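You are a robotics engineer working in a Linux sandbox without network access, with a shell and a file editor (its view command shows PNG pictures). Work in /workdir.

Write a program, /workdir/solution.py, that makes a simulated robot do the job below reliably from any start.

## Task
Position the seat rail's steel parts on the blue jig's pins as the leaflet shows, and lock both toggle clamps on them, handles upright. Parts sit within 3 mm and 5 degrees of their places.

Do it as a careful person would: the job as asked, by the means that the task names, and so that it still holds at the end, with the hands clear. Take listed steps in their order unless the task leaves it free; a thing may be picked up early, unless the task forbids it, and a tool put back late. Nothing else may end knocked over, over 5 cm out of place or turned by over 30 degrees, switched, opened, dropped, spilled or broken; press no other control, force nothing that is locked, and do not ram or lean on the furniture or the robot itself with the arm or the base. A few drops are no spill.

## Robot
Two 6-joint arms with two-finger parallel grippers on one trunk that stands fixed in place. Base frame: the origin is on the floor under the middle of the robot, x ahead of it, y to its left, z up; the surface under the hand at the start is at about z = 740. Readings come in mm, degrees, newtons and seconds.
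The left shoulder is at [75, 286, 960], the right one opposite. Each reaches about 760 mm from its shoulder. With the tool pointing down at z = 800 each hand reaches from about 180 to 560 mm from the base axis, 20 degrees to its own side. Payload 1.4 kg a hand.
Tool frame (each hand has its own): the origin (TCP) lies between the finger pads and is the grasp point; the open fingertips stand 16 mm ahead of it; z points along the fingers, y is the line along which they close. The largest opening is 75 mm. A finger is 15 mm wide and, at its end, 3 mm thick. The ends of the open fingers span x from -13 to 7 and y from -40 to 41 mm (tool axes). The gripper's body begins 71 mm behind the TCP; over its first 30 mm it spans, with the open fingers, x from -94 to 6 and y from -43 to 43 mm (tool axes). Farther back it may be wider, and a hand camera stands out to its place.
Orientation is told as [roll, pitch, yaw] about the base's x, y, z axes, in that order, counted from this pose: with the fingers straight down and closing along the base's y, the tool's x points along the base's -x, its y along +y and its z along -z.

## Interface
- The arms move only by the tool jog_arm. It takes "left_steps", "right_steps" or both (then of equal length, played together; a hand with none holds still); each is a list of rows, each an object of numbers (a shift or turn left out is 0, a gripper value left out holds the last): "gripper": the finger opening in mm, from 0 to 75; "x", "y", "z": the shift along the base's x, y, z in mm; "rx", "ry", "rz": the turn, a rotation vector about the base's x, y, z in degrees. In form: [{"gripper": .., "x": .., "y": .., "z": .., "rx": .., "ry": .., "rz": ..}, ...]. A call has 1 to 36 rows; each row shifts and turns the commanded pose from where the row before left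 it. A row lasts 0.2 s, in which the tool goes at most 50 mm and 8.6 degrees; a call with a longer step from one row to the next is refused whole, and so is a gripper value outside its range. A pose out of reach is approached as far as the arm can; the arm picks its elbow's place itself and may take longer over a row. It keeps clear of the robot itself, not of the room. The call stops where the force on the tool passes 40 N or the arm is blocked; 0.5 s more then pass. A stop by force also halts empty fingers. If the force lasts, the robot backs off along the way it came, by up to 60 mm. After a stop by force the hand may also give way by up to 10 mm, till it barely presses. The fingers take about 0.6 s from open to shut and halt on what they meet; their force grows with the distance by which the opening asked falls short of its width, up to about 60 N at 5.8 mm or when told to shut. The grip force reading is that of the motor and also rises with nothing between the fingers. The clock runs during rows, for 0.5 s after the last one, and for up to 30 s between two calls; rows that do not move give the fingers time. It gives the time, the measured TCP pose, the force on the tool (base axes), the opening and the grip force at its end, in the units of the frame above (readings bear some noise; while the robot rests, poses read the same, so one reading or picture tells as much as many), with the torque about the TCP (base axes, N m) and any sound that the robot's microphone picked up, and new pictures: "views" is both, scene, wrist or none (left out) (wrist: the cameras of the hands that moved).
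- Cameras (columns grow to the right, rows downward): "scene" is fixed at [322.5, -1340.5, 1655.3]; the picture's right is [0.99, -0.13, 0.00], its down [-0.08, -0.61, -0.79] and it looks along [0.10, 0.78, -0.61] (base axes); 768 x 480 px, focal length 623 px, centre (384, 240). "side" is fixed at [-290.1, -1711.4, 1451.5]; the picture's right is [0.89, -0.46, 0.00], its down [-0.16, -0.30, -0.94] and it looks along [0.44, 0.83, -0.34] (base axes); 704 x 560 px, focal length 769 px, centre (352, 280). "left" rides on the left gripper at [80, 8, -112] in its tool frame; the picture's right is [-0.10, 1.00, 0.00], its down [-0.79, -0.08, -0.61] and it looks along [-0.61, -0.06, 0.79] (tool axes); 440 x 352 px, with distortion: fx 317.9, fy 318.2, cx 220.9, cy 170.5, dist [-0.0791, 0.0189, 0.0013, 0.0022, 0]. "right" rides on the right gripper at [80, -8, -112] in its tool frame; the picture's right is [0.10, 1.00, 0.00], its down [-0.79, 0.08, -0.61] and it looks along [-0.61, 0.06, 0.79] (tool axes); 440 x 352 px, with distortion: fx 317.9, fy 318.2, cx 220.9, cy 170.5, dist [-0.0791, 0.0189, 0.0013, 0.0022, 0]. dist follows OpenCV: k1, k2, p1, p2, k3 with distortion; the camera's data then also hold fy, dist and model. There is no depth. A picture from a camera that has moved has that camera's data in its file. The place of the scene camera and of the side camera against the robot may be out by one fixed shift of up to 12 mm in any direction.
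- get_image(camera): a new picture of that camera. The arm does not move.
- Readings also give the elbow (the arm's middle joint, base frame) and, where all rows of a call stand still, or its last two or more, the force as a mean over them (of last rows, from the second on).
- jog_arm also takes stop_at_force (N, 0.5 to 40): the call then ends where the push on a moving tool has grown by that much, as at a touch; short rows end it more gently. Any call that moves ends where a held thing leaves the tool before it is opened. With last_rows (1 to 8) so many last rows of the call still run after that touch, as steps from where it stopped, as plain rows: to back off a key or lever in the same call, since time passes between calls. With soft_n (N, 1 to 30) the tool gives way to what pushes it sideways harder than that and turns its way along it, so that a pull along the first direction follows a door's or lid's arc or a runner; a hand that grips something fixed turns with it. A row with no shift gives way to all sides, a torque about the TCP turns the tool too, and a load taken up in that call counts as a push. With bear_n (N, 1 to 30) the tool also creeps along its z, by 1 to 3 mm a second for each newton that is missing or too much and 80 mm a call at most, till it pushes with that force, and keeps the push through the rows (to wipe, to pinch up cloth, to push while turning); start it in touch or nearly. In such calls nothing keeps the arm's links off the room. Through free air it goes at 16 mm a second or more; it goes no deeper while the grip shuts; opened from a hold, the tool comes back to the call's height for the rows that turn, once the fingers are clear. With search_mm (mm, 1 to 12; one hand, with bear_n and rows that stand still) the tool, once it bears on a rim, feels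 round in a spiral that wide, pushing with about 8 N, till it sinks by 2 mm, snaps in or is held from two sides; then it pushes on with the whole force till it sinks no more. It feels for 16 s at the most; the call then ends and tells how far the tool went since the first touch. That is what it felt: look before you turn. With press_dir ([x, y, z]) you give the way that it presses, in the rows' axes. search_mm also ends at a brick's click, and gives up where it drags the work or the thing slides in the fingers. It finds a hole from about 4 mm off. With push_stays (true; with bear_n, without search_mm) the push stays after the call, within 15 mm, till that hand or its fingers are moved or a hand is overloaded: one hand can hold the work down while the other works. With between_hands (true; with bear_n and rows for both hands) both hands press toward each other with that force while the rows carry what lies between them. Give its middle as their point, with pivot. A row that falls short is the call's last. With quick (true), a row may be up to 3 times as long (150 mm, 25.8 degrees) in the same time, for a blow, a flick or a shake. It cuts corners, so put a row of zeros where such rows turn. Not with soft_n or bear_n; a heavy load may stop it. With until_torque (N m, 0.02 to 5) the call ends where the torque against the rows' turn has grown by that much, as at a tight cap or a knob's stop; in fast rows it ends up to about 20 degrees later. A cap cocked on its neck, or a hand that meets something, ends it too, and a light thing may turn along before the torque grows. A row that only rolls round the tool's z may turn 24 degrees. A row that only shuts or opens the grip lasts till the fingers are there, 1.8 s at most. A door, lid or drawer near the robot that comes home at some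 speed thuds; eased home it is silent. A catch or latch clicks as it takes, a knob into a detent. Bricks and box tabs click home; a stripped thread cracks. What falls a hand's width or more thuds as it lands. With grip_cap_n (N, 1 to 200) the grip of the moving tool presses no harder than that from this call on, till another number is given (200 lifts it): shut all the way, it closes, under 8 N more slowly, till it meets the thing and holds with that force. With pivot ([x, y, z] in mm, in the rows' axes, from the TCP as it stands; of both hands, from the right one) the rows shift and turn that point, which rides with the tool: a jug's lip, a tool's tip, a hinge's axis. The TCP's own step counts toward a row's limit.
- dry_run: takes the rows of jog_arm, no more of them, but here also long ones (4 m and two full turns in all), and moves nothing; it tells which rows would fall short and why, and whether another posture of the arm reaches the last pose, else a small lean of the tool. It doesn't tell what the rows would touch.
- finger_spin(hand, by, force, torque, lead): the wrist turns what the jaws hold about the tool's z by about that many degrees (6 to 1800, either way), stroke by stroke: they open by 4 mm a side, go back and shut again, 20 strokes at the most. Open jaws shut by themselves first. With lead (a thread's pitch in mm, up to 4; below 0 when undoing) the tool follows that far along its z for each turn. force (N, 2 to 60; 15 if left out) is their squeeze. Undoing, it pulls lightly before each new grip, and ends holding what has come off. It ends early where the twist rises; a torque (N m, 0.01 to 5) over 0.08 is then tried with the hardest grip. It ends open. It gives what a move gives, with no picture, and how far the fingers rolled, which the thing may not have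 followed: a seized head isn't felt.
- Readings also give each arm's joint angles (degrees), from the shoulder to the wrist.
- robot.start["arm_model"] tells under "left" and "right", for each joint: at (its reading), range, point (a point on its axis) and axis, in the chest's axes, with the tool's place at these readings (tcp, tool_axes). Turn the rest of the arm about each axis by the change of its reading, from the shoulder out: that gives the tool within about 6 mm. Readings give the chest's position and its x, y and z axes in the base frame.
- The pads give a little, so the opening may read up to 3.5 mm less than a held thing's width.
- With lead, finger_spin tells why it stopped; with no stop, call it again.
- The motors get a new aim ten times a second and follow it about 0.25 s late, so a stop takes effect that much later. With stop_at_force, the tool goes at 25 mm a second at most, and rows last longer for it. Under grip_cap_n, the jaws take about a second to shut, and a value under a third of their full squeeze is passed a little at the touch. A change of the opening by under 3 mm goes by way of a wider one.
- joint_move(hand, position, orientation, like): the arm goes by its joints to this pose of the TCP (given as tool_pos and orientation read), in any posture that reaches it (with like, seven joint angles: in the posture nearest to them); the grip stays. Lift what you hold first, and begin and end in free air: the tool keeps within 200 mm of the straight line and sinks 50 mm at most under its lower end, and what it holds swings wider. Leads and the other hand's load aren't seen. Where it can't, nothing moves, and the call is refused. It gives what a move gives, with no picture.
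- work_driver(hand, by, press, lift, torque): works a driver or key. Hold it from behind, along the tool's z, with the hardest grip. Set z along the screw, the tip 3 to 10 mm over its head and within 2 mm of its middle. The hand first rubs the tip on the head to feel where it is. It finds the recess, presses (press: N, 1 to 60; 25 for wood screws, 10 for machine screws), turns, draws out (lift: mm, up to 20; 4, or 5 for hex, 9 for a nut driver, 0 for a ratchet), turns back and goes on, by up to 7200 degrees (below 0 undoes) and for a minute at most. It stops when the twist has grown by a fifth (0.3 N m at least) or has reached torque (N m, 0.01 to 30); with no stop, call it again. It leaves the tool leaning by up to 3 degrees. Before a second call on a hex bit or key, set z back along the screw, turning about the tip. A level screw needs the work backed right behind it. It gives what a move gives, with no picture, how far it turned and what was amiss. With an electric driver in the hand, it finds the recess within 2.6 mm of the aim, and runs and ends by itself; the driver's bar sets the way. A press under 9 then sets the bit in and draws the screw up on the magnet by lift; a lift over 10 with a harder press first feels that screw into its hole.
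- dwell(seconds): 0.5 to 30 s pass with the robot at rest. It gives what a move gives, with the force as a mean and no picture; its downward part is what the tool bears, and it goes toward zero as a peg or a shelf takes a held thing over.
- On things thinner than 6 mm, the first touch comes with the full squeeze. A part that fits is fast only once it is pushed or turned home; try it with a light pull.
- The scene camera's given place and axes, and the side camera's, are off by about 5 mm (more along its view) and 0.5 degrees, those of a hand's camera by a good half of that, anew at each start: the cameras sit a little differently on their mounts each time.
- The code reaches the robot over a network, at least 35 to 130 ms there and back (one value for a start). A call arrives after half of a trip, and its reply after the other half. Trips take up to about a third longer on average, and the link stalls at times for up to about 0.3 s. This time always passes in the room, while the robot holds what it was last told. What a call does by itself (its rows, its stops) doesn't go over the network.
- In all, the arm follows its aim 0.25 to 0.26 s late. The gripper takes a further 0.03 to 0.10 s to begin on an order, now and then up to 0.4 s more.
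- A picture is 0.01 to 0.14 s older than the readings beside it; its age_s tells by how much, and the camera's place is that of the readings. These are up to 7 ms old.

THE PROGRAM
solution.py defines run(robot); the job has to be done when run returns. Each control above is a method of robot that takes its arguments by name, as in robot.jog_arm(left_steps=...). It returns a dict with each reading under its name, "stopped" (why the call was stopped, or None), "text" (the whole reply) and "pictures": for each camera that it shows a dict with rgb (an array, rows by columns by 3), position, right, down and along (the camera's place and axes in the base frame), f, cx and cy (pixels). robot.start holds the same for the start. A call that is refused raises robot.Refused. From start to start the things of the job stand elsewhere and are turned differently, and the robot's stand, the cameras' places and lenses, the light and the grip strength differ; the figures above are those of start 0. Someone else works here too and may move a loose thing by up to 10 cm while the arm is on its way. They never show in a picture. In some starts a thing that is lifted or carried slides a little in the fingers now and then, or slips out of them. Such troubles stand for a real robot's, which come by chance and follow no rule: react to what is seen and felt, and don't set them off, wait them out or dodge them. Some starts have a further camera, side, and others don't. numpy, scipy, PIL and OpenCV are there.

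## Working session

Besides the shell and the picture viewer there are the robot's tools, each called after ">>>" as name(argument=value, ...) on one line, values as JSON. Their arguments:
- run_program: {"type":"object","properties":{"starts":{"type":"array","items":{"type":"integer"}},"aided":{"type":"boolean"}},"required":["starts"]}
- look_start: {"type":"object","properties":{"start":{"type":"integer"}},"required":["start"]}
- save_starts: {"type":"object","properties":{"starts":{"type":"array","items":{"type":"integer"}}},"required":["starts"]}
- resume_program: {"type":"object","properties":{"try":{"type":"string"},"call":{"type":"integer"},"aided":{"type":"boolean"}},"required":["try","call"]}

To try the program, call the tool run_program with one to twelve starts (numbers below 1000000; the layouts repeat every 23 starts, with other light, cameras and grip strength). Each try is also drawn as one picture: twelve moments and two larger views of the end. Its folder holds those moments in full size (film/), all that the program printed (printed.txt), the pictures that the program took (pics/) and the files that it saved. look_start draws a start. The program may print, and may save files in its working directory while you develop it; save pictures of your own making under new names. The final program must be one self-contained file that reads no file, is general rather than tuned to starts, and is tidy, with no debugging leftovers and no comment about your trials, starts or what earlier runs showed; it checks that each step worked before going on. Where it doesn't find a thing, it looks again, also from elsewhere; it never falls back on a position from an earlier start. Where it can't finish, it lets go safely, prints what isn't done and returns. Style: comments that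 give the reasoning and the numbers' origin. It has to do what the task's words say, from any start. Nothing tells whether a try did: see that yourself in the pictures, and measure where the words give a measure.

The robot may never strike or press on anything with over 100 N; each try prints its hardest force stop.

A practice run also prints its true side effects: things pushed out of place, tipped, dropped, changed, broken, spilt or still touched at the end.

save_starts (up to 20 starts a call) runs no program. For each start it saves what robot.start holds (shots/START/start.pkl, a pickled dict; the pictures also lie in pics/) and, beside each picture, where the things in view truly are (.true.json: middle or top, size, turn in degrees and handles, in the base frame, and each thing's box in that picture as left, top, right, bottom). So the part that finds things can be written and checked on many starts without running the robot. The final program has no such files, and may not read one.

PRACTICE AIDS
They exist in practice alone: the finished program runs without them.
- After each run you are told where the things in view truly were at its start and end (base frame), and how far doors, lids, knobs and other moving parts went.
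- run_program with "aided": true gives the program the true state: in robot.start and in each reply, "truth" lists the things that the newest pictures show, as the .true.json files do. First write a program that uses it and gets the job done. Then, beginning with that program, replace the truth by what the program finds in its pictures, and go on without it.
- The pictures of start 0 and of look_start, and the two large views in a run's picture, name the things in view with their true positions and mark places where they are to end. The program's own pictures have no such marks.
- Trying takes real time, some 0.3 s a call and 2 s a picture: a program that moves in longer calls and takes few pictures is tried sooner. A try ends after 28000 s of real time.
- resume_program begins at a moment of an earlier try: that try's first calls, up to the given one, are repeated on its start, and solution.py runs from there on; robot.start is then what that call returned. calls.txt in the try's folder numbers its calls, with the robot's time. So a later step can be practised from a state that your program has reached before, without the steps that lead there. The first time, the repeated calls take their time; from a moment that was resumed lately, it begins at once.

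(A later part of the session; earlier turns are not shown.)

```bash
cd /workdir && cat src/p8*
```

```text
# -------------------------------------------------------------------------- planning

BLOCKED = 1000.0  # the cost of what can't be done; the farther from possible, the more is added


def ranked(options):
    """The possible ones of some (cost, ...) tuples, cheapest first."""
    return sorted((option for option in options if option[0] < BLOCKED), key=lambda option: option[0])


class Grip:
    """One way to hold a part: the tool's pose in the part's frame, and the jaws' openings."""

    def __init__(self, tool, width):
        self.pose, self.width, self.cost = tool, width, 0.0
        self.coming, self.way = tool, UP  # the pose before the jaws close, and the way out from there
        # To come, to hold and to leave. A width below 0 means that the jaws spread to hold.
        self.wide, self.shut, self.free = abs(width + 14), 0 if width > 0 else 75, abs(width + 7)

    @classmethod
    def shaped(cls, kind, pinch, turn, pitch, skew=0.0, lean=0.0, slant=0.0, higher=0.0):
        """A pinch of a part in one of its turns, pitched about the closing axis and coming at a slant between the pads."""
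        spot, axis, width, _ = pinch
        at, askew = turn @ pose(rz(axis), spot), pose(rz(skew) @ rx(lean))
        # However it is pitched, a fingertip's lower corner stays at the spot's height.
        tool = pose(ry(-pitch) @ DOWN, (0, 0, higher + HALF_TIP * abs(math.sin(math.radians(pitch))))) @ shift(*-FINGERTIP)
        grip = cls(at @ tool, width)
        grip.coming, grip.way = at @ askew @ tool, (at @ askew)[:3, :3] @ ry(slant) @ UP
        # Pitched fingers hold a long part at a corner only, about which its weight can swing it.
        grip.cost = ((pitch / (12 if kind.body.radius > 100 else 30)) ** 2 + (kind.weight * spot[1] / 70) ** 2
                     + (width != kind.pinches[0][2]) + abs(skew) / 6 + abs(lean) / 3 + abs(slant) / 20 + higher)
        return grip

    def like(self, other):
        """Whether two grips are within some 20 degrees of each other."""
        return np.abs(self.pose - other.pose)[:3, :3].max() < 0.36

    def fits(self, kind):
        """Whether the hand keeps off the part, with the jaws set to pass it by 3 mm a side."""
        def clear(tool, gap):
            return clearance(kind.body, inv(tool), hand_balls(gap)) > 0.5

        for width in self.width + np.array([14, 22, 32, 44, 58]):
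            if width * self.width > 0 and width <= 75 and clear(self.coming, abs(width - 6)):
                self.wide = abs(width)
                return clear(self.coming, self.wide) and clear(self.pose, self.free)
        return False


def pinchings(kind):
    """Each pinch in each of the part's symmetric turns, with the hand either way round."""
    found = {}
    for (spot, axis, width, skew), turn, flip in itertools.product(kind.pinches, kind.turns, (0, 180)):
        found.setdefault(tuple((turn @ pose(rz(axis + flip), spot)).round(2).flat), ((spot, axis + flip, width, skew), turn))
    return list(found.values())


GRIPS = {kind: [grip for pinching in pinchings(kind) for pitch in range(-30, 51, 10) if (grip := Grip.shaped(kind, *pinching, pitch)).fits(kind)]
         for kind, _ in STEPS}


class Space:
    """The obstacles for one arm. For plans, the other arm is taken to be parked, as it will be."""

    FAR = 60.0  # no distance beyond this matters
    LEVERS = np.radians([600, 600, 480, 280, 220, 150])  # mm that a degree of each joint moves the hand at most
    HALT, EFFORT = 80.0, 200  # what the halt at a waypoint costs, in mm of travel; how many legs are tested at most
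    RAISED = np.array([10.0, 90.0, 65.0, 90.0])  # joints 2 to 5 with the hand high over the table and drawn in
    PARKED = np.array([-25.0, -9.0, 98.0, 86.0, 90.0, 0.0])  # beside the shoulder, the fingertips 280 mm over the table

    def __init__(self, room, hand, skip=(), plan=True, slack=0.0):
        """slack: how much of the usual room to spare (mm, and degrees at the joints) a plan may have lost since it was made."""
        self.belief, self.hand, self.slack = room.belief, hand, slack
        solids = room.solids(skip=[room.held(hand), *skip]) + [(SHELF, np.eye(4))]
        if not room.jig.known:  # stay over anything as tall as the clamps
            solids.append((Body([box(160, 900, -900, 900, TABLE_Z, TABLE_Z + 190)]), np.eye(4)))
        if not room.leaflet.known:  # and out of the far half of the table
            solids.append((Body([box(520, 900, -900, 900, TABLE_Z, TABLE_Z + 280)]), np.eye(4)))
        self.solids = [(body, inv(T), carry(T, body.middle)) for body, T in solids]
        other = HANDS[hand == HANDS[0]]
        q = self.PARKED if plan else self.belief.q[other]
        self.other = np.vstack([carry_balls(self.belief.tool(other, q), ROUGH_BALLS), link_balls(other, q)])

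    def gaps(self, q, cloud):
        """The distances of the hand's cloud, and of the forearm, from each obstacle near them."""
        links, points = link_balls(self.hand, q), carry(self.belief.tool(self.hand, q), cloud[:, :3])
        arms = np.vstack([self.other, links[:12]])
        gaps = [(cdist(points, arms[:, :3]) - arms[:, 3] - cloud[:, 3:]).min(), (points[:, 2] - cloud[:, 3]).min() - TABLE_Z]
        points, radii = np.vstack([points, links[12:, :3]]), np.concatenate([cloud[:, 3], links[12:, 3]])
        low, high = (points - radii[:, None]).min(0), (points + radii[:, None]).max(0)
        for body, into, middle in self.solids:
            if np.linalg.norm(middle - middle.clip(low, high)) < body.radius + self.FAR:
                local = carry(into, points)
                near = np.linalg.norm(local - local.clip(body.low, body.high), axis=1) - radii < self.FAR
                gaps.append((body.distance(local[near]) - radii[near]).min(initial=self.FAR))
        return np.minimum(gaps, self.FAR)

    def cost(self, poses, cloud, margin=1.0):
        """How awkward it is to have the tool at these poses."""
        joints = []
        for T in poses:
            joints.append(self.belief.joints(self.hand, T))
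            if leeway(joints[-1]) < 1 - self.slack:
                return BLOCKED + self.FAR - leeway(joints[-1])
        worst = 0.0
        for q in joints:
            gaps = self.gaps(q, cloud)
            if gaps.min() < margin - self.slack:
                return BLOCKED + margin - gaps.min()
            worst = max(worst, 4 * np.exp(-gaps / 4).sum() + 3 * math.exp(-leeway(q) / 5))
        return worst

    def waypoints(self, near, far, room):
        """Joints that may lead away from one end of a way: above it, beside it, drawn in and partly turned."""
        here = forward(self.hand, near)
        steps = [(0, 0, 35), (0, 0, 80), (0, 0, 130)] + [rz(angle) @ (90, 0, 15) for angle in range(0, 360, 45)]
        nodes = [inverse(self.hand, shift(*step) @ here) for step in steps]
        for up, drawn, rolled, swung in RANDOM.random((20, 4)) ** (1, 1.5, 2, 3):
            q = inverse(self.hand, shift(z=180 * up) @ here)
            q[1:5] += (self.RAISED - q[1:5]) * drawn
            q[[0, 5]] += (far - q)[[0, 5]] * (swung, rolled)
            nodes.append(q)
        # Out of a tight corner, each next one is the roomiest and highest of some small random steps.
        q = near
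        while len(nodes) < 43 and room(q) < 40:
            trials = (q + RANDOM.normal(0, 18, (14, 6)) / self.LEVERS).clip(JOINT_MIN, JOINT_MAX)
            q = max(trials, key=lambda trial: min(room(trial), 2 * room((q + trial) / 2)) + 0.2 * forward(self.hand, trial)[2, 3])
            nodes.append(q)
        return np.clip(nodes, JOINT_MIN, JOINT_MAX)

    def route(self, goal, cloud, margin):
        """A short way to the goal, as (joints, the least room on the leg to them); None if there is none.

        Each millimetre with less room than the margin costs a toll, and 14 mm less is too little."""
        known = {}

        def room(q):
            return known.get(q.tobytes()) or known.setdefault(q.tobytes(), self.gaps(q, cloud).min())

        def toll(gap):
            return 1 + 20 * np.square(np.maximum(margin - gap, 0) / 14)

        def leg(a, b):
            """The cost of a leg and its least room. It is halved until nothing can lie between the tested spots."""
            pieces, cost, tightest = [(a, b)], self.HALT, self.FAR
            for a, b in pieces:
                gaps, length = np.array([room(a), room(b)]), np.abs(b - a) @ self.LEVERS
                if (tightest := min(tightest, *gaps)) < least:
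                    return 0, tightest
                if length > max(8, 1.2 * gaps.min(), gaps.sum() - 1.2 * margin):
                    pieces += [(a, (a + b) / 2), ((a + b) / 2, b)]
                else:
                    cost += np.linalg.norm((b - a) * self.LEVERS) * toll(gaps).mean()
            return cost, tightest

        start = self.belief.q[self.hand]
        least, nodes, legs = min(margin - 14, room(start) - 1.5, room(goal) - 1.5), [start, goal], {}
        for rounds in range(self.EFFORT):
            # Legs are tested only when the cheapest chain needs them, with ever less hope in long and tight ones.
            if rounds in (1, self.EFFORT // 2):
                nodes += [q for ends in ((start, goal), (goal, start)) for q in self.waypoints(*ends, room) if room(q) > least]
            gaps, lengths = np.array([room(q) for q in nodes]), cdist(nodes * self.LEVERS, nodes * self.LEVERS)
            risk = lengths / np.add.outer(gaps, gaps).clip(5)
            costs = self.HALT + lengths * (np.add.outer(toll(gaps), toll(gaps)) / 6 + 2 / 3 + rounds * (0.01 + risk / 200))
            for (i, j), (cost, _) in legs.items():
                costs[i, j] = costs[j, i] = cost
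            onward, chain = dijkstra(costs, indices=1, return_predecessors=True)[1], [0]
            while chain[-1] > 1 or len(chain) == 1:
                chain.append(onward[chain[-1]])
            if chain[-1] != 1:
                continue
            links = [tuple(sorted(link)) for link in itertools.pairwise(chain)]
            untested = max((link for link in links if link not in legs), key=lambda link: risk[link], default=None)
            if untested is None:
                return [(nodes[k], legs[link][1]) for k, link in zip(chain[1:], links)]
            legs[untested] = leg(*(nodes[k] for k in untested))
        return None


class Planner:
    """Chooses grips, places to set a part down on the way, and places to look from."""

    DETOUR = 6.0  # setting a part down and taking it anew is worth it only to avoid a very tight or stretched move
    TIGHT = 8.0  # a grip that costs more has under 2 mm or 2 degrees to spare, or is far from plain
    SPACING = 15.0  # between a part that is set down and its neighbours
    SPOTS = np.array([lying(*spot) for spot in RANDOM.uniform((200, -560, 0), (640, 560, 360), (12000, 3))])

    def __init__(self, room):
        self.room, self.belief = room, room.belief

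    def pose_of(self, place):
        return self.room.place(place.jig) @ place.pose

    def rise(self, T):
        """How far a part at T is lifted straight up: clear of the pins' tips on the jig, else clear of its neighbours."""
        local = inv(self.room.place(self.room.jig)) @ T
        on_jig = np.all(np.abs(local[:2, 3]) < JIG.body.high[:2])
        return max(35.0, LONG_TIP + 18 - local[2, 3]) if on_jig else 35.0

    def stance(self, space, kind, T, grip, taking):
        """The cost of taking or leaving a part at T with a grip, with the way out from there."""
        tool, way = (grip.coming, grip.way) if taking else (grip.pose, UP)
        frames = [T @ shift(*way * height) for height in np.linspace(0, self.rise(T), int(self.rise(T) / 17) + 1)]
        cost = space.cost([frame @ tool for frame in frames], hand_balls(grip.wide if taking else grip.free))
        if cost < BLOCKED and way[2] < 0.99:  # at a slant, the part itself may meet something
            cost = max(cost, space.cost([frame @ tool for frame in frames[1:]], balls(carry(inv(tool), kind.skin), 0)))
        return cost

    def odd_grips(self, spaces, kind, T):
        """For a part that is far off or hemmed in: grips that come askew, leaning or at a slant, bred from random ones."""
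        choices = [(hand, *pinching) for hand in HANDS for pinching in pinchings(kind)]

        def trial(choice, genes):
            (hand, pinch, turn), genes = choice, genes.clip(-1, 1)
            grip = Grip.shaped(kind, pinch, turn, *(genes * (45, pinch[3], pinch[3] / 2, 60, 2) + (9, 0, 0, 0, 2)))
            spare = leeway(self.belief.joints(hand, T @ grip.coming))
            if spare < 1:
                return BLOCKED + Space.FAR - spare, choice, genes, grip
            cost = self.stance(spaces[hand], kind, T, grip, True) if grip.fits(kind) else 2 * BLOCKED
            return cost + grip.cost * (1 if cost < BLOCKED else 0.1), choice, genes, grip

        # Each choice keeps its own best, so that a near miss doesn't crowd out the others.
        best = [min((trial(choice, RANDOM.uniform(-1, 1, 5)) for _ in range(40)), key=lambda entry: entry[0]) for choice in choices]
        for kept, stride in ((12, 0.5), (8, 0.4), (5, 0.25), (3, 0.15), (3, 0.08)):
            best = sorted(best, key=lambda entry: entry[0])[:kept]
            for k, _ in itertools.product(range(len(best)), range(40)):
                _, choice, genes, _ = best[k]
                best[k] = min(best[k], trial(choice, genes + RANDOM.normal(0, stride, 5) * (RANDOM.random(5) < 0.5)), key=lambda entry: entry[0])
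        return [(cost, choice[0], grip) for cost, choice, _, grip in ranked(best)]

    def next_move(self, parts):
        """The best next move toward getting one of these parts onto the jig: (cost, part, hand, grip, place)."""
        room = self.room
        for odd in (False, True):
            moves = ranked(move for part in parts for move in self.moves(part, odd))
            if moves:
                return moves[0]
        # Other loose parts may be in the way. Then one of them is laid aside first.
        for part in [part for part in parts if part.parent not in HANDS]:
            others = [other for other in room.loose() if other is not part]
            for _, _, _, grip, place in self.moves(part, True, ignore=others):
                there, hand = self.pose_of(place), hand_balls(grip.wide)
                needed = np.vstack([carry_balls(room.place(part) @ grip.coming, hand), carry_balls(there @ grip.pose, hand),
                                    balls(carry(there, part.kind.skin), self.SPACING - 5)])
                for other in others:
                    if clearance(other.kind.body, room.place(other), needed) < 5:
                        for move in self.moves(other, True, aside=needed):
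                            return move
        raise Setback(f"no way to move the {parts[0].kind.name} is within reach")

    def moves(self, part, odd, ignore=(), aside=None):
        """The best move of a part, if it has one: to its place, or else, or if it is to go aside from a cloud, on the table."""
        room, kind, here = self.room, part.kind, self.room.place(part)
        spaces = {hand: Space(room, hand, skip=[part, *ignore]) for hand in HANDS}
        plain = [(hand, grip) for hand in HANDS for grip in GRIPS[kind]]
        if part.parent in HANDS:
            starts = [(0.0, part.parent, Grip(inv(here) @ self.belief.tool(part.parent), part.grip.width))]
        else:
            starts = ranked((grip.cost + self.stance(spaces[hand], kind, here, grip, True), hand, grip) for hand, grip in plain)
            if not (starts and starts[0][0] < self.TIGHT):
                starts = ranked(starts + self.odd_grips(spaces, kind, here)) if odd else []
            # What has failed once may well fail again.
            starts = ranked((cost + 2 * sum(hand == used and grip.like(old) for used, old in part.tried), hand, grip) for cost, hand, grip in starts)
        if not starts:
            return []

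        def finish(hand, grip, turns):
            goals = [Place(place.pose @ turn, place.jig, place.through) for place in room.vacant(kind) for turn in turns]
            return min(((self.stance(spaces[hand], kind, self.pose_of(goal), grip, False), goal) for goal in goals), key=lambda end: end[0])

        # The plain grips come in each of the part's symmetric turns, so one turn of a place will do for them.
        ends = {(hand, grip): finish(hand, grip, kind.turns[:1]) for hand, grip in plain}
        options, to_go = [], np.array([cost for cost, _ in ends.values()])
        for cost, hand, grip in starts if aside is None else []:
            more, goal = ends.get((hand, grip)) or finish(hand, grip, kind.turns)
            options.append((cost + more, hand, grip, goal))
        if not any(option[0] < starts[0][0] + self.DETOUR + to_go.min() for option in options):
            options += self.detours(part, spaces, starts, plain, to_go, *self.free_spots(part, ignore, aside))
        return [(cost, part, *rest) for cost, *rest in ranked(options)[:1]]

    def detours(self, part, spaces, starts, plain, ends, spots, crowding):
        """A move to a spot on the table from which other grips, by way of one more spot at most, get the part to its place."""
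        kind, here, grips = part.kind, self.room.place(part), [start[1:] for start in starts] + plain
        # The cost of each grip at each spot is guessed from its reach, and worked out when the best chain needs it.
        spare = np.array([leeway(inverse(hand, spots @ grip.pose)) for hand, grip in grips])
        table, exact = np.where(spare > 0, 3 + 6 * np.exp(-spare.clip(0) / 8), BLOCKED), np.zeros(spare.shape, bool)
        first, own = (np.array(costs)[:, None] for costs in ([start[0] for start in starts], [grip.cost for _, grip in plain]))
        halt = self.DETOUR * (1 + 2 * crowding) + np.linalg.norm(spots[:, :3, 3] - here[:3, 3], axis=1) / 300
        for rounds in range(400 if len(spots) else 0):
            guess = table + ~exact * (rounds / 100)  # ever less hope in the untried
            lay, take = guess[:len(starts)] + halt, guess[len(starts):]
            last = own + take + ends[:, None]
            second = take + halt + last.min(0)
            onward = own + take + np.minimum(ends, second.min(1))[:, None]
            total = first + lay + onward.min(0)
            start, spot = np.unravel_index(total.argmin(), total.shape)
            if total[start, spot] >= BLOCKED:
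                break
            k = onward[:, spot].argmin()
            chain = [(start, spot), (len(starts) + k, spot)]
            if second[k].min() < ends[k]:
                chain += [(len(starts) + k, second[k].argmin()), (len(starts) + last[:, second[k].argmin()].argmin(), second[k].argmin())]
            link = next((link for link in chain if not exact[link]), None)
            if link is None:
                return [(total[start, spot], *grips[start], Place(spots[spot]))]
            hand, grip = grips[link[0]]
            table[link], exact[link] = self.stance(spaces[hand], kind, spots[link[1]], grip, link[0] >= len(starts)), True
        return []

    def free_spots(self, part, ignore, aside):
        """Poses on the table that are clear of a cloud and of all but the ignored things, and how many of those lie on each."""
        room, body = self.room, part.kind.body
        skin, spots = part.kind.skin[::3], self.SPOTS
        # A part may overhang the known table a little.
        corners = (inv(room.place(room.jig)) @ spots @ np.c_[0.5 * box(*np.c_[body.low, body.high].flat), np.ones(8)].T)[:, :2]
        spots = spots[((corners > room.ground[0, :, None]) & (corners < room.ground[1, :, None])).all((1, 2))]

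        def touch(other, T):
            local = inv(T) @ spots
            near = other.distance(local[:, :3, 3]) < body.radius + 2 * self.SPACING
            points = local[near, :3] @ np.c_[skin, np.ones(len(skin))].T
            near[near] = [other.distance(cloud.T).min() < self.SPACING for cloud in points]
            return near

        for solid in room.solids(skip=[part, *ignore]):
            spots = spots[~touch(*solid)]
        spots = spots[:1500]
        if aside is not None:
            spots = spots[[clearance(body, spot, aside) > self.SPACING for spot in spots]]
        return spots, sum(touch(other.kind.body, room.place(other)) for other in ignore)

    def swing(self, clamp, axle):
        """How to take a clamp's handle and swing it up: (hand, the tool's pose on the axle for each angle of the handle)."""
        now, options = self.room.angle(clamp, axle), []
        at_axle = self.room.place(self.room.jig) @ axle
        spaces, cloud = {hand: Space(self.room, hand, skip=[clamp]) for hand in HANDS}, hand_balls(HANDLE + 14)

        def tool(angle, roll, pitch):
            return pose(rx(-angle)) @ shift(z=HANDLE_AT) @ pose(rz(roll) @ ry(-pitch) @ DOWN) @ shift(*-PINCH)

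        def cost(hand, angle, roll, pitch):
            T = at_axle @ tool(angle, roll, pitch)
            if leeway(inverse(hand, T)) < -8 or clearance(CLAMP.body, inv(tool(0, roll, pitch)), cloud) < 3:
                return BLOCKED
            return spaces[hand].cost([T @ shift(z=-back) for back in (0, 40)], cloud, 8)

        # The pads let the round handle turn about their closing axis, but not gladly: the less, the better.
        for hand, roll in itertools.product(HANDS, range(0, 360, 15)):
            firsts, lasts = (ranked((cost(hand, angle, roll, pitch), pitch) for pitch in range(-100, 101, 10)) for angle in (now, 0))
            options += [(a + b + ((first - last) / 50) ** 2, hand, roll, first, last) for a, first in firsts for b, last in lasts]
        for _, hand, roll, first, last in ranked(options):
            def arc(angle):
                return tool(angle, roll, np.interp(angle, (0, max(now, 1)), (last, first)))

            if spaces[hand].cost([at_axle @ arc(angle) for angle in np.linspace(-5, now, 9)], cloud, 8) < BLOCKED:
                return hand, arc
        raise Setback("a clamp's handle is out of reach")

    def viewpoints(self, hand, thing, R, distance, margin):
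        """Joints that show a thing, with the tool about that far off and turned about as R."""
        room, space, cloud = self.room, Space(self.room, hand), hand_balls(75)
        here, others = room.place(thing), room.solids(skip=[thing])
        for spread in np.linspace(0, 1.5, 150):
            turned = twist(np.r_[0, 0, 0, RANDOM.normal(0, spread, 3) * (20, 20, 50)])[:3, :3] @ R
            # The free part of the picture, beyond the fingers, lies about a ray 23 degrees from the tool's axis.
            ahead = distance + 100 * spread * RANDOM.random()
            T = pose(turned, carry(here, thing.kind.centre) - turned @ (min(0, 33 - 0.42 * ahead), 0, ahead))
            if space.cost([T], cloud, margin) < BLOCKED:
                C = inv(T @ MOUNT[hand])
                if Trace(room.lenses[hand], thing.kind, C @ here, [(body, C @ S) for body, S in others]).share > 0.45:
                    yield self.belief.joints(hand, T)

    def lookouts(self, wanted, hands, margin):
        """Poses of either hand, best first, by how much of the wanted cells they show: (hand, joints)."""
        room, options = self.room, []
        for body, T in room.solids(skip=[part for part in room.parts if part.sightings < 2]):
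            wanted = wanted * np.where(body.distance(carry(inv(T), room.CELLS + (0, 0, 5))) < 10, 1e-3, 1)
        cells, wanted = room.CELLS[wanted > 0.02 * wanted.max()], wanted[wanted > 0.02 * wanted.max()]
        for hand in hands:
            space, view = Space(room, hand), room.lenses[hand]
            for _ in range(120):
                point = cells[RANDOM.choice(len(cells), p=wanted / wanted.sum())]
                heading = math.degrees(math.atan2(point[1] + 300 * SIDE[hand], point[0] - 60))
                R = rz(heading + RANDOM.uniform(-110, 110)) @ ry(RANDOM.uniform(-35, 35)) @ DOWN
                T = pose(R, point - R @ (MOUNT[hand][:3, 3] + RANDOM.uniform(300, 480) * np.array([-0.4, 0, 0.92])))
                q = self.belief.joints(hand, T)
                if leeway(q) > 2 and space.gaps(q, hand_balls(75)).min() > margin:
                    C = T @ MOUNT[hand]
                    seen = carry(inv(C), cells)
                    # A cell counts if a part on it would be in view whole, and near enough to be told.
                    shown = np.all([view.shows(seen + step) for step in ((30, 30, 0), (-30, -30, 0), (30, -30, 0), (-30, 30, 0))], axis=0)
                    shown &= np.linalg.norm(seen, axis=1) < room.NEAR - 10
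                    for body, into, _ in space.solids:
                        if body.radius > 150 and shown.any():
                            shown[shown] = ~body.hides(carry(into, C[:3, 3]), carry(into, cells[shown] + (0, 0, 5)))
                    effort = np.linalg.norm((q - self.belief.q[hand]) * Space.LEVERS)
                    options.append((wanted @ shown / (1 + effort / 2000), hand, q))
        return [option[1:] for option in sorted(options, key=lambda option: -option[0])]
```

```bash
cd /workdir && cat src/p9*; cat dev/hooks.py dev/wraps.py dev/ed.py
```

```text
# ------------------------------------------------------------------------------- job

class Job:
    """The steps of the leaflet. One arm works at a time; the other waits drawn in, at its own side."""

    PATIENCE = 16  # moves and setbacks that one step of the leaflet may take
    ON_PINS, SET_DOWN = (0.5, 0.5, 0.3, 0.3, 0.3, 1.5), (2, 2, 0.3, 0.1, 0.1, 2)  # how far off a part may be when let go

    def __init__(self, robot):
        self.arms = {hand: Arm(robot, hand) for hand in HANDS}
        self.room = Room(robot, self.arms)
        self.belief, self.planner = self.room.belief, Planner(self.room)
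        self.cameras = [camera for camera in robot.start["pictures"] if camera not in HANDS]
        self.way_out = {}  # for a hand that is down among the things, the pose to back off to
        self.locked = []
        for arm in self.arms.values():
            arm.on_move = self.belief.moved

    # ---- moving

    def margin(self, hand):
        """Room to keep on the way. An arm is some 30 mm off until the jig has been seen from it."""
        return 18.0 if self.room.jig_views[hand] >= 2 else 45.0

    def travel(self, hand, goal, gap=None):
        """Go to these joint angles round all obstacles."""
        arm, part = self.arms[hand], self.room.held(hand)
        cloud = hand_balls(max(arm.gap, gap or 0))
        if part:
            cloud = np.vstack([cloud, balls(carry(inv(self.belief.tool(hand)) @ self.room.place(part), part.kind.skin), 0)])
        space = Space(self.room, hand, plan=False)
        path = space.route(goal, cloud, self.margin(hand)) or space.route(goal, cloud, self.margin(hand) / 2)
        if path is None:
            raise Setback(f"the {hand} arm has no clear way")
        self.way_out.pop(hand, None)
        arm.glide(path, 0.7 if part else 1.0, gap)
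        if np.abs(arm.q - goal).max() > 5:
            raise Setback(f"the {hand} arm didn't get where it was sent")

    def park(self, hand):
        if np.abs(self.arms[hand].q - Space.PARKED).max() > 5:
            self.travel(hand, Space.PARKED, 75)

    def use(self, hand):
        self.park(HANDS[hand == HANDS[0]])

    def miss(self, hand, aim, spots):
        """How far some spots of the tool frame are from where the aim puts them: across, and too high."""
        error = carry(self.belief.tool(hand), spots) - carry(aim, spots)
        return np.linalg.norm(error[:, :2], axis=1).max(), error[:, 2].mean()

    def slide(self, hand, aim):
        """Go straight and slowly, in pieces short enough for the joints' arcs not to matter."""
        start = self.belief.tool(hand)
        step = untwist(inv(start) @ aim)
        pieces = int(np.linalg.norm(step[:3]) / 28) + 1
        path = [self.belief.joints(hand, start @ twist(step * (k + 1) / pieces)) for k in range(pieces)]
        self.arms[hand].glide([q.clip(JOINT_MIN - 2, JOINT_MAX + 2) for q in path], 0.3)

    def creep(self, hand, aim):
        """Go straight in short steps that leave no force behind, so that a part on its pins doesn't jam."""
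        start = self.belief.tool(hand)
        step = untwist(inv(start) @ aim)
        for share in np.linspace(0, 1, int(np.linalg.norm(step[:3]) / 10) + 2)[1:]:
            self.arms[hand].nudge(self.belief.joints(hand, start @ twist(step * share)).clip(JOINT_MIN - 2, JOINT_MAX + 2))

    def settle(self, hand, aim, spots, tolerance, free=True):
        """Shake the arm until the spots are within a tolerance of their aim. free: whether it is sure to touch nothing."""
        arm = self.arms[hand]
        for tries in range(5 if free else 3):
            arm.home_in(self.belief.joints(hand, aim)) if free else arm.nudge(self.belief.joints(hand, aim), shake=True)
            across, high = self.miss(hand, aim, spots)
            if max(across, abs(high) / 1.5) < tolerance * (1 + 0.2 * tries):
                return
        raise Setback(f"the {hand} arm won't come to rest at its aim")

    def press(self, hand, aim, spots, tolerance):
        """Go down to an aim and tell how far above it the arm stays. Only a near miss gets a push, of some 1 N a mm."""
        for push in (0, 3, 6):
            self.arms[hand].nudge(self.belief.joints(hand, shift(z=-push) @ aim), shake=True)
            high = self.miss(hand, aim, spots)[1]
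            if not tolerance < high < 5.5:
                break
        return high

    def look_at(self, hand, thing, R, distance, doubt=None):
        """Look at a thing from about that far along the tool's axis; from elsewhere if that doesn't show it."""
        thing.fit = None
        for tries in range(3):
            goals = list(itertools.islice(self.planner.viewpoints(hand, thing, R, distance + 30 * tries, self.margin(hand)), 1 + 8 * tries))
            if goals:
                self.travel(hand, goals[-1], 75)
                self.room.look(hand, {thing: doubt})
                if not thing.known or (thing.fit and thing.fit.share > 0.3):
                    break
        return thing.known and thing.fit is not None

    def across(self, turn=0):
        """The tool's axes for a slanting view across the rail from the robot's side, which shows heights."""
        J = self.room.place(self.room.jig)
        return J[:3, :3] @ rz(turn + 180 * (J[0, 0] < 0)) @ ry(-20) @ DOWN

    # ---- finding

    def survey(self, needed):
        """Look round until every thing is found and each loose part has been seen plainly twice.

        The search is longer while a thing of the needed kinds is missing."""
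        room = self.room
        lacking = lambda: [thing.kind.name for thing in room.missing() if thing.kind in (JIG, LEAFLET, *needed)]
        for looks in range(45):
            doubtful = [part for part in room.loose() if part.sightings < 2]
            raw = [hand for hand in HANDS if room.jig_views[hand] < 2]
            if not (room.missing() or doubtful or raw) or (looks >= 20 and not lacking()):
                break
            if looks % 10 == 0 and (looks or not room.jig.known):
                for hand in HANDS:
                    self.park(hand)
                room.unseen = np.maximum(room.unseen, 0.05)
                for camera in self.cameras:
                    if room.missing():
                        room.look(camera)
            near = lambda thing, size: np.exp(-0.5 * np.square((room.CELLS - room.place(thing)[:3, 3]) / size).sum(1))
            if room.jig.known and raw:
                wanted, hands = near(room.jig, 60), raw[:1]
            else:
                wanted = room.unseen * bool(room.missing()) * (near(room.jig, 300) if room.jig.known else 1)
                wanted, hands = wanted + sum(near(part, 20) for part in doubtful) * max(wanted.max(), 0.01), HANDS
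            for hand, goal in self.planner.lookouts(wanted, hands, max(map(self.margin, hands)) + 5)[:3]:
                try:
                    self.use(hand)
                    self.travel(hand, goal, 75)
                except Setback:
                    continue
                room.look(hand)
                break
        if lacking():
            raise LookupError("not found: " + ", ".join(lacking()))
        room.note_ground()

    # ---- loading

    def pick(self, part, hand, grip):
        room, belief, arm, kind = self.room, self.belief, self.arms[hand], part.kind
        aim = lambda height=0.0: room.place(part) @ shift(*grip.way * height) @ grip.coming
        planned, tips = aim(), FINGERTIP[None]
        part.tried.append((hand, grip))
        self.use(hand)
        if not self.look_at(hand, part, planned[:3, :3], 90 + kind.body.high[2]) or apart(aim(), planned) > 20:
            raise Setback(f"the {kind.name} isn't where it was")
        if self.planner.stance(Space(room, hand, skip=[part], slack=1.0), kind, room.place(part), grip, True) >= BLOCKED:
            raise Setback(f"the {kind.name} lies otherwise than it seemed")
        rise = self.planner.rise(room.place(part))
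        self.travel(hand, belief.joints(hand, aim(rise)), grip.wide)
        room.look(hand)
        if not (part.fit or room.screened(hand, part)) or apart(aim(), planned) > 20:
            raise Setback(f"the {kind.name} isn't where it was")
        self.way_out[hand] = aim(rise)
        self.settle(hand, aim(rise), tips, 2.0)
        self.slide(hand, aim(12))
        self.settle(hand, aim(), tips, 1.6, free=False)

        # The closing jaws centre the part and square it to the pads; the rest stays as it was.
        lay, on_pins, grasp = room.place(part), part.parent is room.jig, belief.tool(hand)
        lifted = lambda height: shift(*lay[:3, :3] @ grip.way * height) @ grasp
        in_hand = inv(grip.pose @ twist(untwist(inv(aim()) @ grasp) * (1, 0, 1, 0, 1, 0)))
        askew = 0.4 * np.abs(untwist(inv(grip.pose) @ grip.coming)[3:])  # friction may leave some of it
        arm.grip(grip.shut)
        part.grip = grip
        belief.put(part, in_hand, np.r_[1.2, 0.8, 1.2, 2 + askew], parent=hand, pivot=shift(*FINGERTIP))
        if abs(arm.gap - abs(grip.width)) < 6:
            arm.load = kind.weight, carry(in_hand, kind.centre)
            (self.creep if on_pins else self.slide)(hand, lifted(rise))
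            if self.in_fingers(part, hand) or room.screened(hand, part):
                return
            self.slide(hand, lifted(rise - 12 if on_pins else 4))
        arm.grip(grip.wide)
        belief.put(part, lay, kind.spread)
        raise Setback(f"the {kind.name} wasn't gripped well")

    def in_fingers(self, part, hand):
        """See how the part sits in the fingers: as it was, slid a little, or swung about the pads."""
        for doubt in (Room.SLID, 2.5 * Room.SLID, (6, 2, 6, 4, 30, 4)):
            self.room.look(hand, {part: doubt})
            if part.fit:
                return True
        return False

    def put(self, part, hand, place):
        room, belief, arm, kind = self.room, self.belief, self.arms[hand], part.kind
        held = lambda: inv(belief.tool(hand)) @ room.place(part)
        aim = lambda height: shift(z=height) @ self.planner.pose_of(place) @ inv(held())
        holes = lambda: carry(held(), kind.holes)

        def check():
            if place.jig and not self.in_fingers(part, hand):
                raise Setback(f"the {kind.name} isn't seen in the fingers")
            grip = Grip(inv(held()), part.grip.width)
            if self.planner.stance(Space(room, hand, slack=2.0), kind, self.planner.pose_of(place), grip, False) >= BLOCKED:
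                raise Setback(f"the {kind.name} sits in the fingers otherwise than planned")

        rise, hover = self.planner.rise(self.planner.pose_of(place)), place.through + 5
        self.travel(hand, belief.joints(hand, aim(rise)))
        if not place.jig:
            room.look(hand)
        check()
        self.way_out[hand] = aim(rise)
        self.settle(hand, aim(rise), holes(), 3.0)
        if place.jig:
            self.slide(hand, aim(hover + 2))
            check()
            self.settle(hand, aim(hover), holes(), 1.1)
        else:
            self.slide(hand, aim(hover + 6))
        # Down in short steps: a part that has missed its pin holds the soft arm back.
        for height in [*np.arange(hover - 12, 3, -12), 0]:
            if self.press(hand, aim(height), holes(), 3.5 if height else 1.0) > (4.5 if place.jig else 10):
                raise Setback(f"the {kind.name} doesn't go down")
        arm.grip(part.grip.free)
        belief.put(part, place.pose, self.ON_PINS if place.jig else self.SET_DOWN, parent=place.jig)
        self.slide(hand, shift(z=rise) @ belief.tool(hand))

    def seated(self, part, hand, place):
        """Whether a part is seen within 2 mm and 4 degrees of a place: the task's limits, less what a fit may be off.

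        Among the jig's many edges a fit may go astray, so one bad view can be outvoted by two good ones."""
        votes = 0
        for turn, doubt in ((0, 1), (40, 2), (-40, 2), (0, 3)):
            self.belief.put(part, place.pose, self.ON_PINS, parent=place.jig)
            seen = self.look_at(hand, part, self.across(turn), 110, doubt * np.array([1.5, 1.5, 3, 1.5, 1.5, 4]))
            error = untwist(inv(self.planner.pose_of(place)) @ self.room.place(part))
            votes += 1 if seen and np.linalg.norm(error[:3]) < 2 and np.linalg.norm(error[3:]) < 4 else -1
            if votes > 0:
                # The pins hold it truer than a fit tells; from now on it helps to place the cameras.
                self.belief.put(part, place.pose, [0.4, 0.4, 0.2, 0.2, 0.2, 25 / part.kind.body.radius], parent=place.jig)
                return True
            if votes < -1 and seen:
                break
        if not seen:
            self.room.lose(part)
        return False

    def next_move_in_hand(self, part, kind):
        """A part that is left in the hand goes on to its place if it is of this kind and is seen, or else onto the table."""
        onward = part.kind is kind and self.in_fingers(part, part.parent)
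        for move in self.planner.moves(part, False, aside=None if onward else np.zeros((0, 4))):
            return move
        raise Setback(f"no place to set the {part.kind.name} down is within reach")

    def load(self, kind):
        """Move one part a step on: onto one of this kind's places, or on the table where that helps."""
        room = self.room
        if part := next(filter(None, map(room.held, HANDS)), None):
            _, part, hand, _, place = self.next_move_in_hand(part, kind)
        else:
            self.survey([kind])
            _, part, hand, grip, place = self.planner.next_move([part for part in room.parts if part.kind is kind and part not in room.loaded])
            self.pick(part, hand, grip)
        self.put(part, hand, place)
        if not place.jig:
            part.tried = []
            self.look_at(hand, part, self.belief.tool(hand)[:3, :3], 120)
        elif self.seated(part, hand, place):
            room.loaded[part] = min(room.places[kind], key=lambda other: apart(other.pose, place.pose))
        else:
            raise Setback(f"the {kind.name} doesn't sit right")

    # ---- clamping

    def upright(self, hand, clamp, axle):
        """Look at a clamp's handle, and tell whether it stands upright; its angle is seen to about 1 degree."""
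        for turn, doubt in ((0, 2), (30, 8), (-30, 30)):
            if self.look_at(hand, clamp, self.across(turn), 130, (0, 0, 0, doubt, 0, 0)):
                return abs(self.room.angle(clamp, axle)) < 2.5
        raise Setback("a clamp's handle isn't seen")

    def lock(self, clamp, axle):
        """Pinch a clamp's handle, swing it up, push it home and see that it stays there."""
        room, belief = self.room, self.belief
        hand, arc = self.planner.swing(clamp, axle)
        arm, aim = self.arms[hand], lambda angle: room.place(room.jig) @ axle @ arc(angle)
        self.use(hand)
        if not self.upright(hand, clamp, axle):
            now, tips = room.angle(clamp, axle), FINGERTIP[None]
            self.travel(hand, belief.joints(hand, aim(now) @ shift(z=-40)), HANDLE + 14)
            room.look(hand)
            self.way_out[hand] = aim(now) @ shift(z=-40)
            self.settle(hand, aim(now) @ shift(z=-40), tips, 2.5)
            self.slide(hand, aim(now))
            self.settle(hand, aim(now), tips, 1.5)
            arm.grip(HANDLE - 4)  # lightly, so that the handle can turn between the pads
            try:
                if arm.gap < HANDLE - 3:
                    raise Setback("the fingers missed a clamp's handle")
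                # The toggle resists over its last 8 degrees. It is home when the pinch gets no farther at about
                # upright; each degree of command beyond that presses with some 4 N.
                for angle in np.r_[np.arange(now - 8, 8, -8), np.arange(4, -9, -2)]:
                    arm.nudge(belief.joints(hand, aim(angle)))
                    pinch = carry(inv(room.place(room.jig) @ axle) @ belief.tool(hand), PINCH)
                    before, now = now, math.degrees(math.atan2(pinch[1], pinch[2]))
                    if now < 2 and now - angle > 2.5 and before - now < 0.8:
                        break
            finally:
                belief.put(clamp, axle @ pose(rx(-max(now, 0))), [0.3, 0.3, 0.3, 3, 0.2, 0.2], parent=room.jig)
                self.way_out[hand] = belief.tool(hand) @ shift(z=-40)
                arm.grip(HANDLE + 14)
            self.slide(hand, self.way_out[hand])
            if not self.upright(hand, clamp, axle):
                raise Setback("a clamp's handle isn't upright")
        self.locked.append(clamp)

    # ---- the whole

    def back_off(self):
        """After a setback, a hand that is down among the things goes out the way it came."""
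        for hand, arm in self.arms.items():
            if not self.room.held(hand):
                arm.load = None
            if hand in self.way_out and apart(self.way_out[hand], self.belief.tool(hand)) > 5:
                self.creep(hand, self.way_out[hand])
            self.way_out.pop(hand, None)

    def insist(self, step, done):
        """Repeat a step until it is done, backing off after each setback."""
        troubled = False
        for _ in range(self.PATIENCE):
            try:
                if troubled:
                    troubled = False
                    self.back_off()
                step()
            except Setback as setback:
                print("Trying again:", setback)
                troubled = True
                for part in filter(None, map(self.room.held, HANDS)) if isinstance(setback, Slip) else []:
                    self.room.lose(part)
            if done():
                return
        raise TimeoutError("too many setbacks")

    def work(self):
        for kind, _ in STEPS:
            if self.room.vacant(kind):
                self.insist(lambda: self.load(kind), lambda: not self.room.vacant(kind))
        for clamp, axle in zip(self.room.clamps, CLAMP_AXLES):
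            self.insist(lambda: self.lock(clamp, axle), lambda: clamp in self.locked)

    def stand_clear(self):
        """Set down whatever is still held, and draw both arms in."""
        for part in filter(None, map(self.room.held, HANDS)):
            self.put(part, part.parent, self.next_move_in_hand(part, None)[-1])
        for hand in HANDS:
            self.park(hand)

    def undone(self):
        parts = [f"{kind.name} not in place" for kind, _ in STEPS for _ in self.room.vacant(kind)]
        return parts + ["clamp not locked"] * (len(self.room.clamps) - len(self.locked))


def run(robot):
    job = Job(robot)
    resting = lambda: all(np.abs(arm.q - Space.PARKED).max() <= 5 for arm in job.arms.values())
    for task in (job.work, lambda: job.insist(job.stand_clear, resting)):
        try:
            task()
        except Exception as trouble:  # whatever stopped the work, the hands still have to let go and clear off
            print("Giving up:", trouble)
    print("Not done: " + ", ".join(job.undone()) if job.undone() else "All parts are on their pins and both clamps are locked.")


# ======================================================================= DEV HOOKS
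import pickle as _pk, time as _tm, os as _os, traceback as _tb, io as _io, sys as _sys
np.set_printoptions(precision=1, suppress=True, linewidth=200)
_NAMES = {'deep rail channel': CHANNEL, 'shallow closing panel': PANEL, 'dark bulkhead': BULKHEAD, 'weld nut': NUT, 'seat bracket': SEAT, 'belt bracket': BELT}
class _D: calls = 0; clock = 0; truth = []; depth = 0; job = None; pics = 0; log = None; t0 = _tm.time(); last = None; force = {}
def _log(*a):
    if _D.log is None: _D.log = open('dev.txt', 'w')
    print(f"[{_D.calls:4d} {_D.clock:6.0f}s]" + '  ' * _D.depth, *a, file=_D.log, flush=True)
class _Robot:
    def __init__(s, r): s.r = r; s.start = r.start; s.Refused = r.Refused
    def __getattr__(s, n):
        f = getattr(s.r, n)
        def g(**k):
            rep = f(**k); _D.calls += 1; _D.clock = rep.get('clock', _D.clock); _D.last = rep
            if n == 'get_image':
                t = rep.get('truth'); _D.truth = (t.get('things', []) if isinstance(t, dict) else t) or []
            if n != 'get_image' and (rep.get('stopped') or any(w in rep['text'] for w in ('reach', 'short', 'sound', 'heard', 'thud', 'click'))):
                _log('!!', rep.get('stopped'), '|', ' / '.join(l for l in rep['text'].split('\n') if not l.startswith(('left_', 'right_', 'chest', 'clock', 'stopped in')))[:400])
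            return rep
        return g
def _desc(a):
    if isinstance(a, Thing): return a.kind.name
    if isinstance(a, Kind): return a.name
    if isinstance(a, str): return a
    if isinstance(a, Place): return f"{'jig' if a.jig else 'table'}{a.pose[:3,3]}@{math.degrees(math.atan2(a.pose[1,0],a.pose[0,0])):.0f}"
    if isinstance(a, Grip): return f"grip(w{a.width} pitch{-math.degrees(math.asin(a.pose[2,0])):.0f}" + ('' if np.allclose(a.pose, a.coming) else f" askew{untwist(inv(a.pose)@a.coming)[3:].round()} way{a.way}") + ')'
    if isinstance(a, (int, float)): return f"{a:.1f}"
    return ''
def _wrap(cls, name, after=None):
    f = getattr(cls, name)
    def g(s, *a, **k):
        if not after: _log(name, *filter(None, map(_desc, a)))
        _D.depth += 1; c = _tm.process_time(); n = _D.calls
        try: r = f(s, *a, **k)
        except Setback as e:
            _D.depth -= 1; _log(name, 'SETBACK', e); raise
        _D.depth -= 1
        if after: _log(name, after(s, r, *a, **k), f"({_D.calls-n} calls, cpu {_tm.process_time()-c:.1f})")
        return r
    setattr(cls, name, g)
def _cl(room, c):
    return f" angle {room.angle(c, CLAMP_AXLES[room.clamps.index(c)]):.1f} true {[t['now'] for t in _D.truth if t['name'].endswith('clamp')]}"
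def _err(room, part):
    T = room.place(part); c = [t for t in _D.truth if _NAMES.get(t['name']) is part.kind]
    if not c: return ''
    pts = carry(T, np.vstack(part.kind.body.solids)); m = carry(T, part.kind.body.middle)
    t = min(c, key=lambda t: np.linalg.norm(m - t['centre'])); per = 360 / len(part.kind.turns)
    dy = (math.degrees(math.atan2(T[1, 0], T[0, 0])) - (t['yaw'] - 90) + per / 2) % per - per / 2
    return f" e{m - t['centre']} {dy:.0f}d tilt{math.degrees(math.acos(min(1,T[2,2]))):.0f}/{t['tilt']}"
def _after_look(room, view, camera, doubts={}):
    k = 2 if camera in HANDS else 1
    im = (255 * (view.rgb / 255.) ** 0.7).astype(np.uint8); im[view.mask > 0] = im[view.mask > 0] * 0.8
    im = cv2.resize(im, None, fx=k, fy=k, interpolation=cv2.INTER_CUBIC); out = []
    for th in [room.jig, room.leaflet] + room.clamps + room.parts:
        if not th.known: continue
        T = inv(room.belief.camera(camera)) @ room.place(th); tr = Trace(view, th.kind, T, room.blockers(camera, th))
        if len(tr.points):
            for u in (tr.at(T)[0] + .5) * k - .5: cv2.circle(im, tuple(np.rint(u * 16).astype(int)), 10, (255, 0, 0) if th.fit else (0, 255, 255), -1, cv2.LINE_AA, 4)
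        if th.fit and (th.parent in HANDS or th in doubts or th is room.jig or (th in room.parts and th.parent is None and th.sightings < 2 and th.fit.share > .6)):
            out.append(f"{th.kind.name[:5]}{'*' if th.parent in HANDS else ''} q{th.fit.quality:.2f} sh{th.fit.share:.1f} s{th.fit.surprise:.0f}{'D' if th.fit.doubt is not None else ''}" + (_err(room, th) if th in room.parts else _cl(room, th) if th in room.clamps else ''))
        elif th in doubts: out.append(f"{th.kind.name[:5]} NOFIT")
    _os.makedirs('ov', exist_ok=True); cv2.imwrite(f'ov/{_D.calls:04d}.jpg', im[..., ::-1], [1, 88])
    _save(f'ov/{_D.calls:04d}.pkl', dict(before=_D.before, picture=_D.last['pictures'][camera], camera=camera, truth=_D.truth, doubts=[(([room.jig, room.leaflet] + room.clamps + room.parts).index(t), d) for t, d in doubts.items()]))
    return f"{camera}: " + '; '.join(out) + (f" missing {[t.kind.name[:4] for t in room.missing()]}" if room.missing() else '')
_G = {k: v for k, v in globals().items() if isinstance(v, Kind)}
_CLS = {k: v for k, v in globals().items() if isinstance(v, type) and k[0] != '_'}
class _P(_pk.Pickler):
    def persistent_id(s, o):
        if isinstance(o, Kind): return next(k for k, v in _G.items() if v is o)
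        if isinstance(o, _Robot): return 'robot'
        if isinstance(o, type) and _CLS.get(o.__name__) is o: return 'class ' + o.__name__
        if isinstance(o, View) and not hasattr(o, '_keep'): return 'none'
class _U(_pk.Unpickler):
    def persistent_load(s, i): return s.robot if i == 'robot' else None if i == 'none' else _CLS[i[6:]] if i.startswith('class ') else _G[i]
def _dumps(o):
    b = _io.BytesIO(); _P(b).dump(o); return b.getvalue()
def _loads(b, robot):
    u = _U(_io.BytesIO(b)); u.robot = robot; return u.load()
def _save(fn, o): open(fn, 'wb').write(_pk.dumps(o))
_look = Room.look
def _look2(s, *a, **k):
    _D.before = _dumps(_D.job); return _look(s, *a, **k)
Room.look = _look2
_wrap(Room, 'look', _after_look)
exec(open('/workdir/dev/wraps.py').read())
def _lenses(job, robot):
    job.room.lenses = {h: View(h, _pk.loads(open('/workdir/tmp/lens.pkl', 'rb').read())[h]) for h in HANDS}
    for v in job.room.lenses.values(): v.mask[300:] = 1; v.mask[200:, :110] = 1; v.mask[200:, 330:] = 1
_run, _Job = run, Job
def run(robot):
    global Job
    robot = _Robot(robot); _os.makedirs('ov', exist_ok=True)
    if RESUME:
        d = _pk.load(open(f'/workdir/runs/{RESUME[0]}/ov/{RESUME[1]:04d}.pkl', 'rb')); _D.calls = RESUME[1] - 1
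        job = _loads(d['before'], robot); _lenses(job, robot)
    else: job = _Job(robot)
    if 'experiment' in globals(): _D.job = job; return experiment(job, robot)
    _D.job = job; Job = lambda r: job; work = job.work
    def work2():
        try: work()
        except Exception: _log(_tb.format_exc()); print(_tb.format_exc()[-500:]); raise
    _Job.work = lambda s: work2()
    _run(robot)
    print(f"END calls {_D.calls} clock {_D.clock:.0f} cpu {_tm.process_time():.0f} real {_tm.time() - _D.t0:.0f}")
for _n in ('survey', 'pick', 'put', 'back_off', 'look_at', 'lock'): _wrap(Job, _n)
_wrap(Job, 'travel', lambda s, r, hand, goal, gap=None: f"{hand} {s.belief.tool(hand)[:3,3]} q{goal.round()} off{s.arms[hand].q-goal}")
_wrap(Job, 'settle', lambda s, r, hand, aim, spots, tol, free=True: f"tol {tol} miss {np.array(s.miss(hand,aim,spots))} sag{s.arms[hand].sag}")
_wrap(Job, 'press', lambda s, r, hand, aim, spots, tol: f"tol {tol} miss {np.array(s.miss(hand,aim,spots))}")
_wrap(Job, 'slide', lambda s, r, hand, aim: f"miss {untwist(inv(aim)@s.belief.tool(hand))} F{np.array(_D.last[hand+'_wrist_force'])}")
_wrap(Arm, 'nudge', lambda s, r, goal, shake=False: f"{'shake ' if shake else ''}off {s.q-goal} dp {forward(s.hand,s.q)[:3,3]-forward(s.hand,goal)[:3,3]} F{np.array(_D.last[s.hand+'_wrist_force'])}")
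_wrap(Arm, 'grip', lambda s, r, gap: f"{gap} -> {s.gap} {_D.last[s.hand+'_gripper_force']}N")
_wrap(Planner, 'next_move', lambda s, r, parts: f"{s.room.place(r[1])[:3,3]} -> " + ' '.join(map(_desc, r)))
_wrap(Job, 'seated', lambda s, r, part, hand, place: f"{r} {part.kind.name} {untwist(inv(s.planner.pose_of(place)) @ s.room.place(part))}")
_route = Space.route
def _route2(s, goal, cloud, margin):
    r = _route(s, goal, cloud, margin)
    if r is None: _log('ROUTE None', margin); _save(f'ov/route{_D.calls:04d}.pkl', dict(before=_dumps(_D.job), hand=s.hand, goal=goal, cloud=cloud, margin=margin))
    return r
Space.route = _route2
import glob as _g
def _file(text):
    fs=[f for f in sorted(_g.glob('/workdir/src/p*.py')) if text in open(f).read()]
    if len(fs)!=1: print('EDIT FAILED',len(fs),repr(text[:90])); return None
    return fs[0]
def sub(old, new):
    fn=_file(old)
    if fn:
        s=open(fn).read()
        if s.count(old)!=1: print('EDIT AMBIGUOUS',repr(old[:90])); return
        open(fn,'w').write(s.replace(old,new))
def between(a, b, new):
    fn=_file(a)
    if fn:
        s=open(fn).read(); i=s.index(a); j=s.find(b,i) if b else len(s)
        if j<0 or s.count(a)!=1: print('EDIT END FAILED',repr(a[:60]),repr(b)); return
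        open(fn,'w').write(s[:i]+new+s[j:])
```

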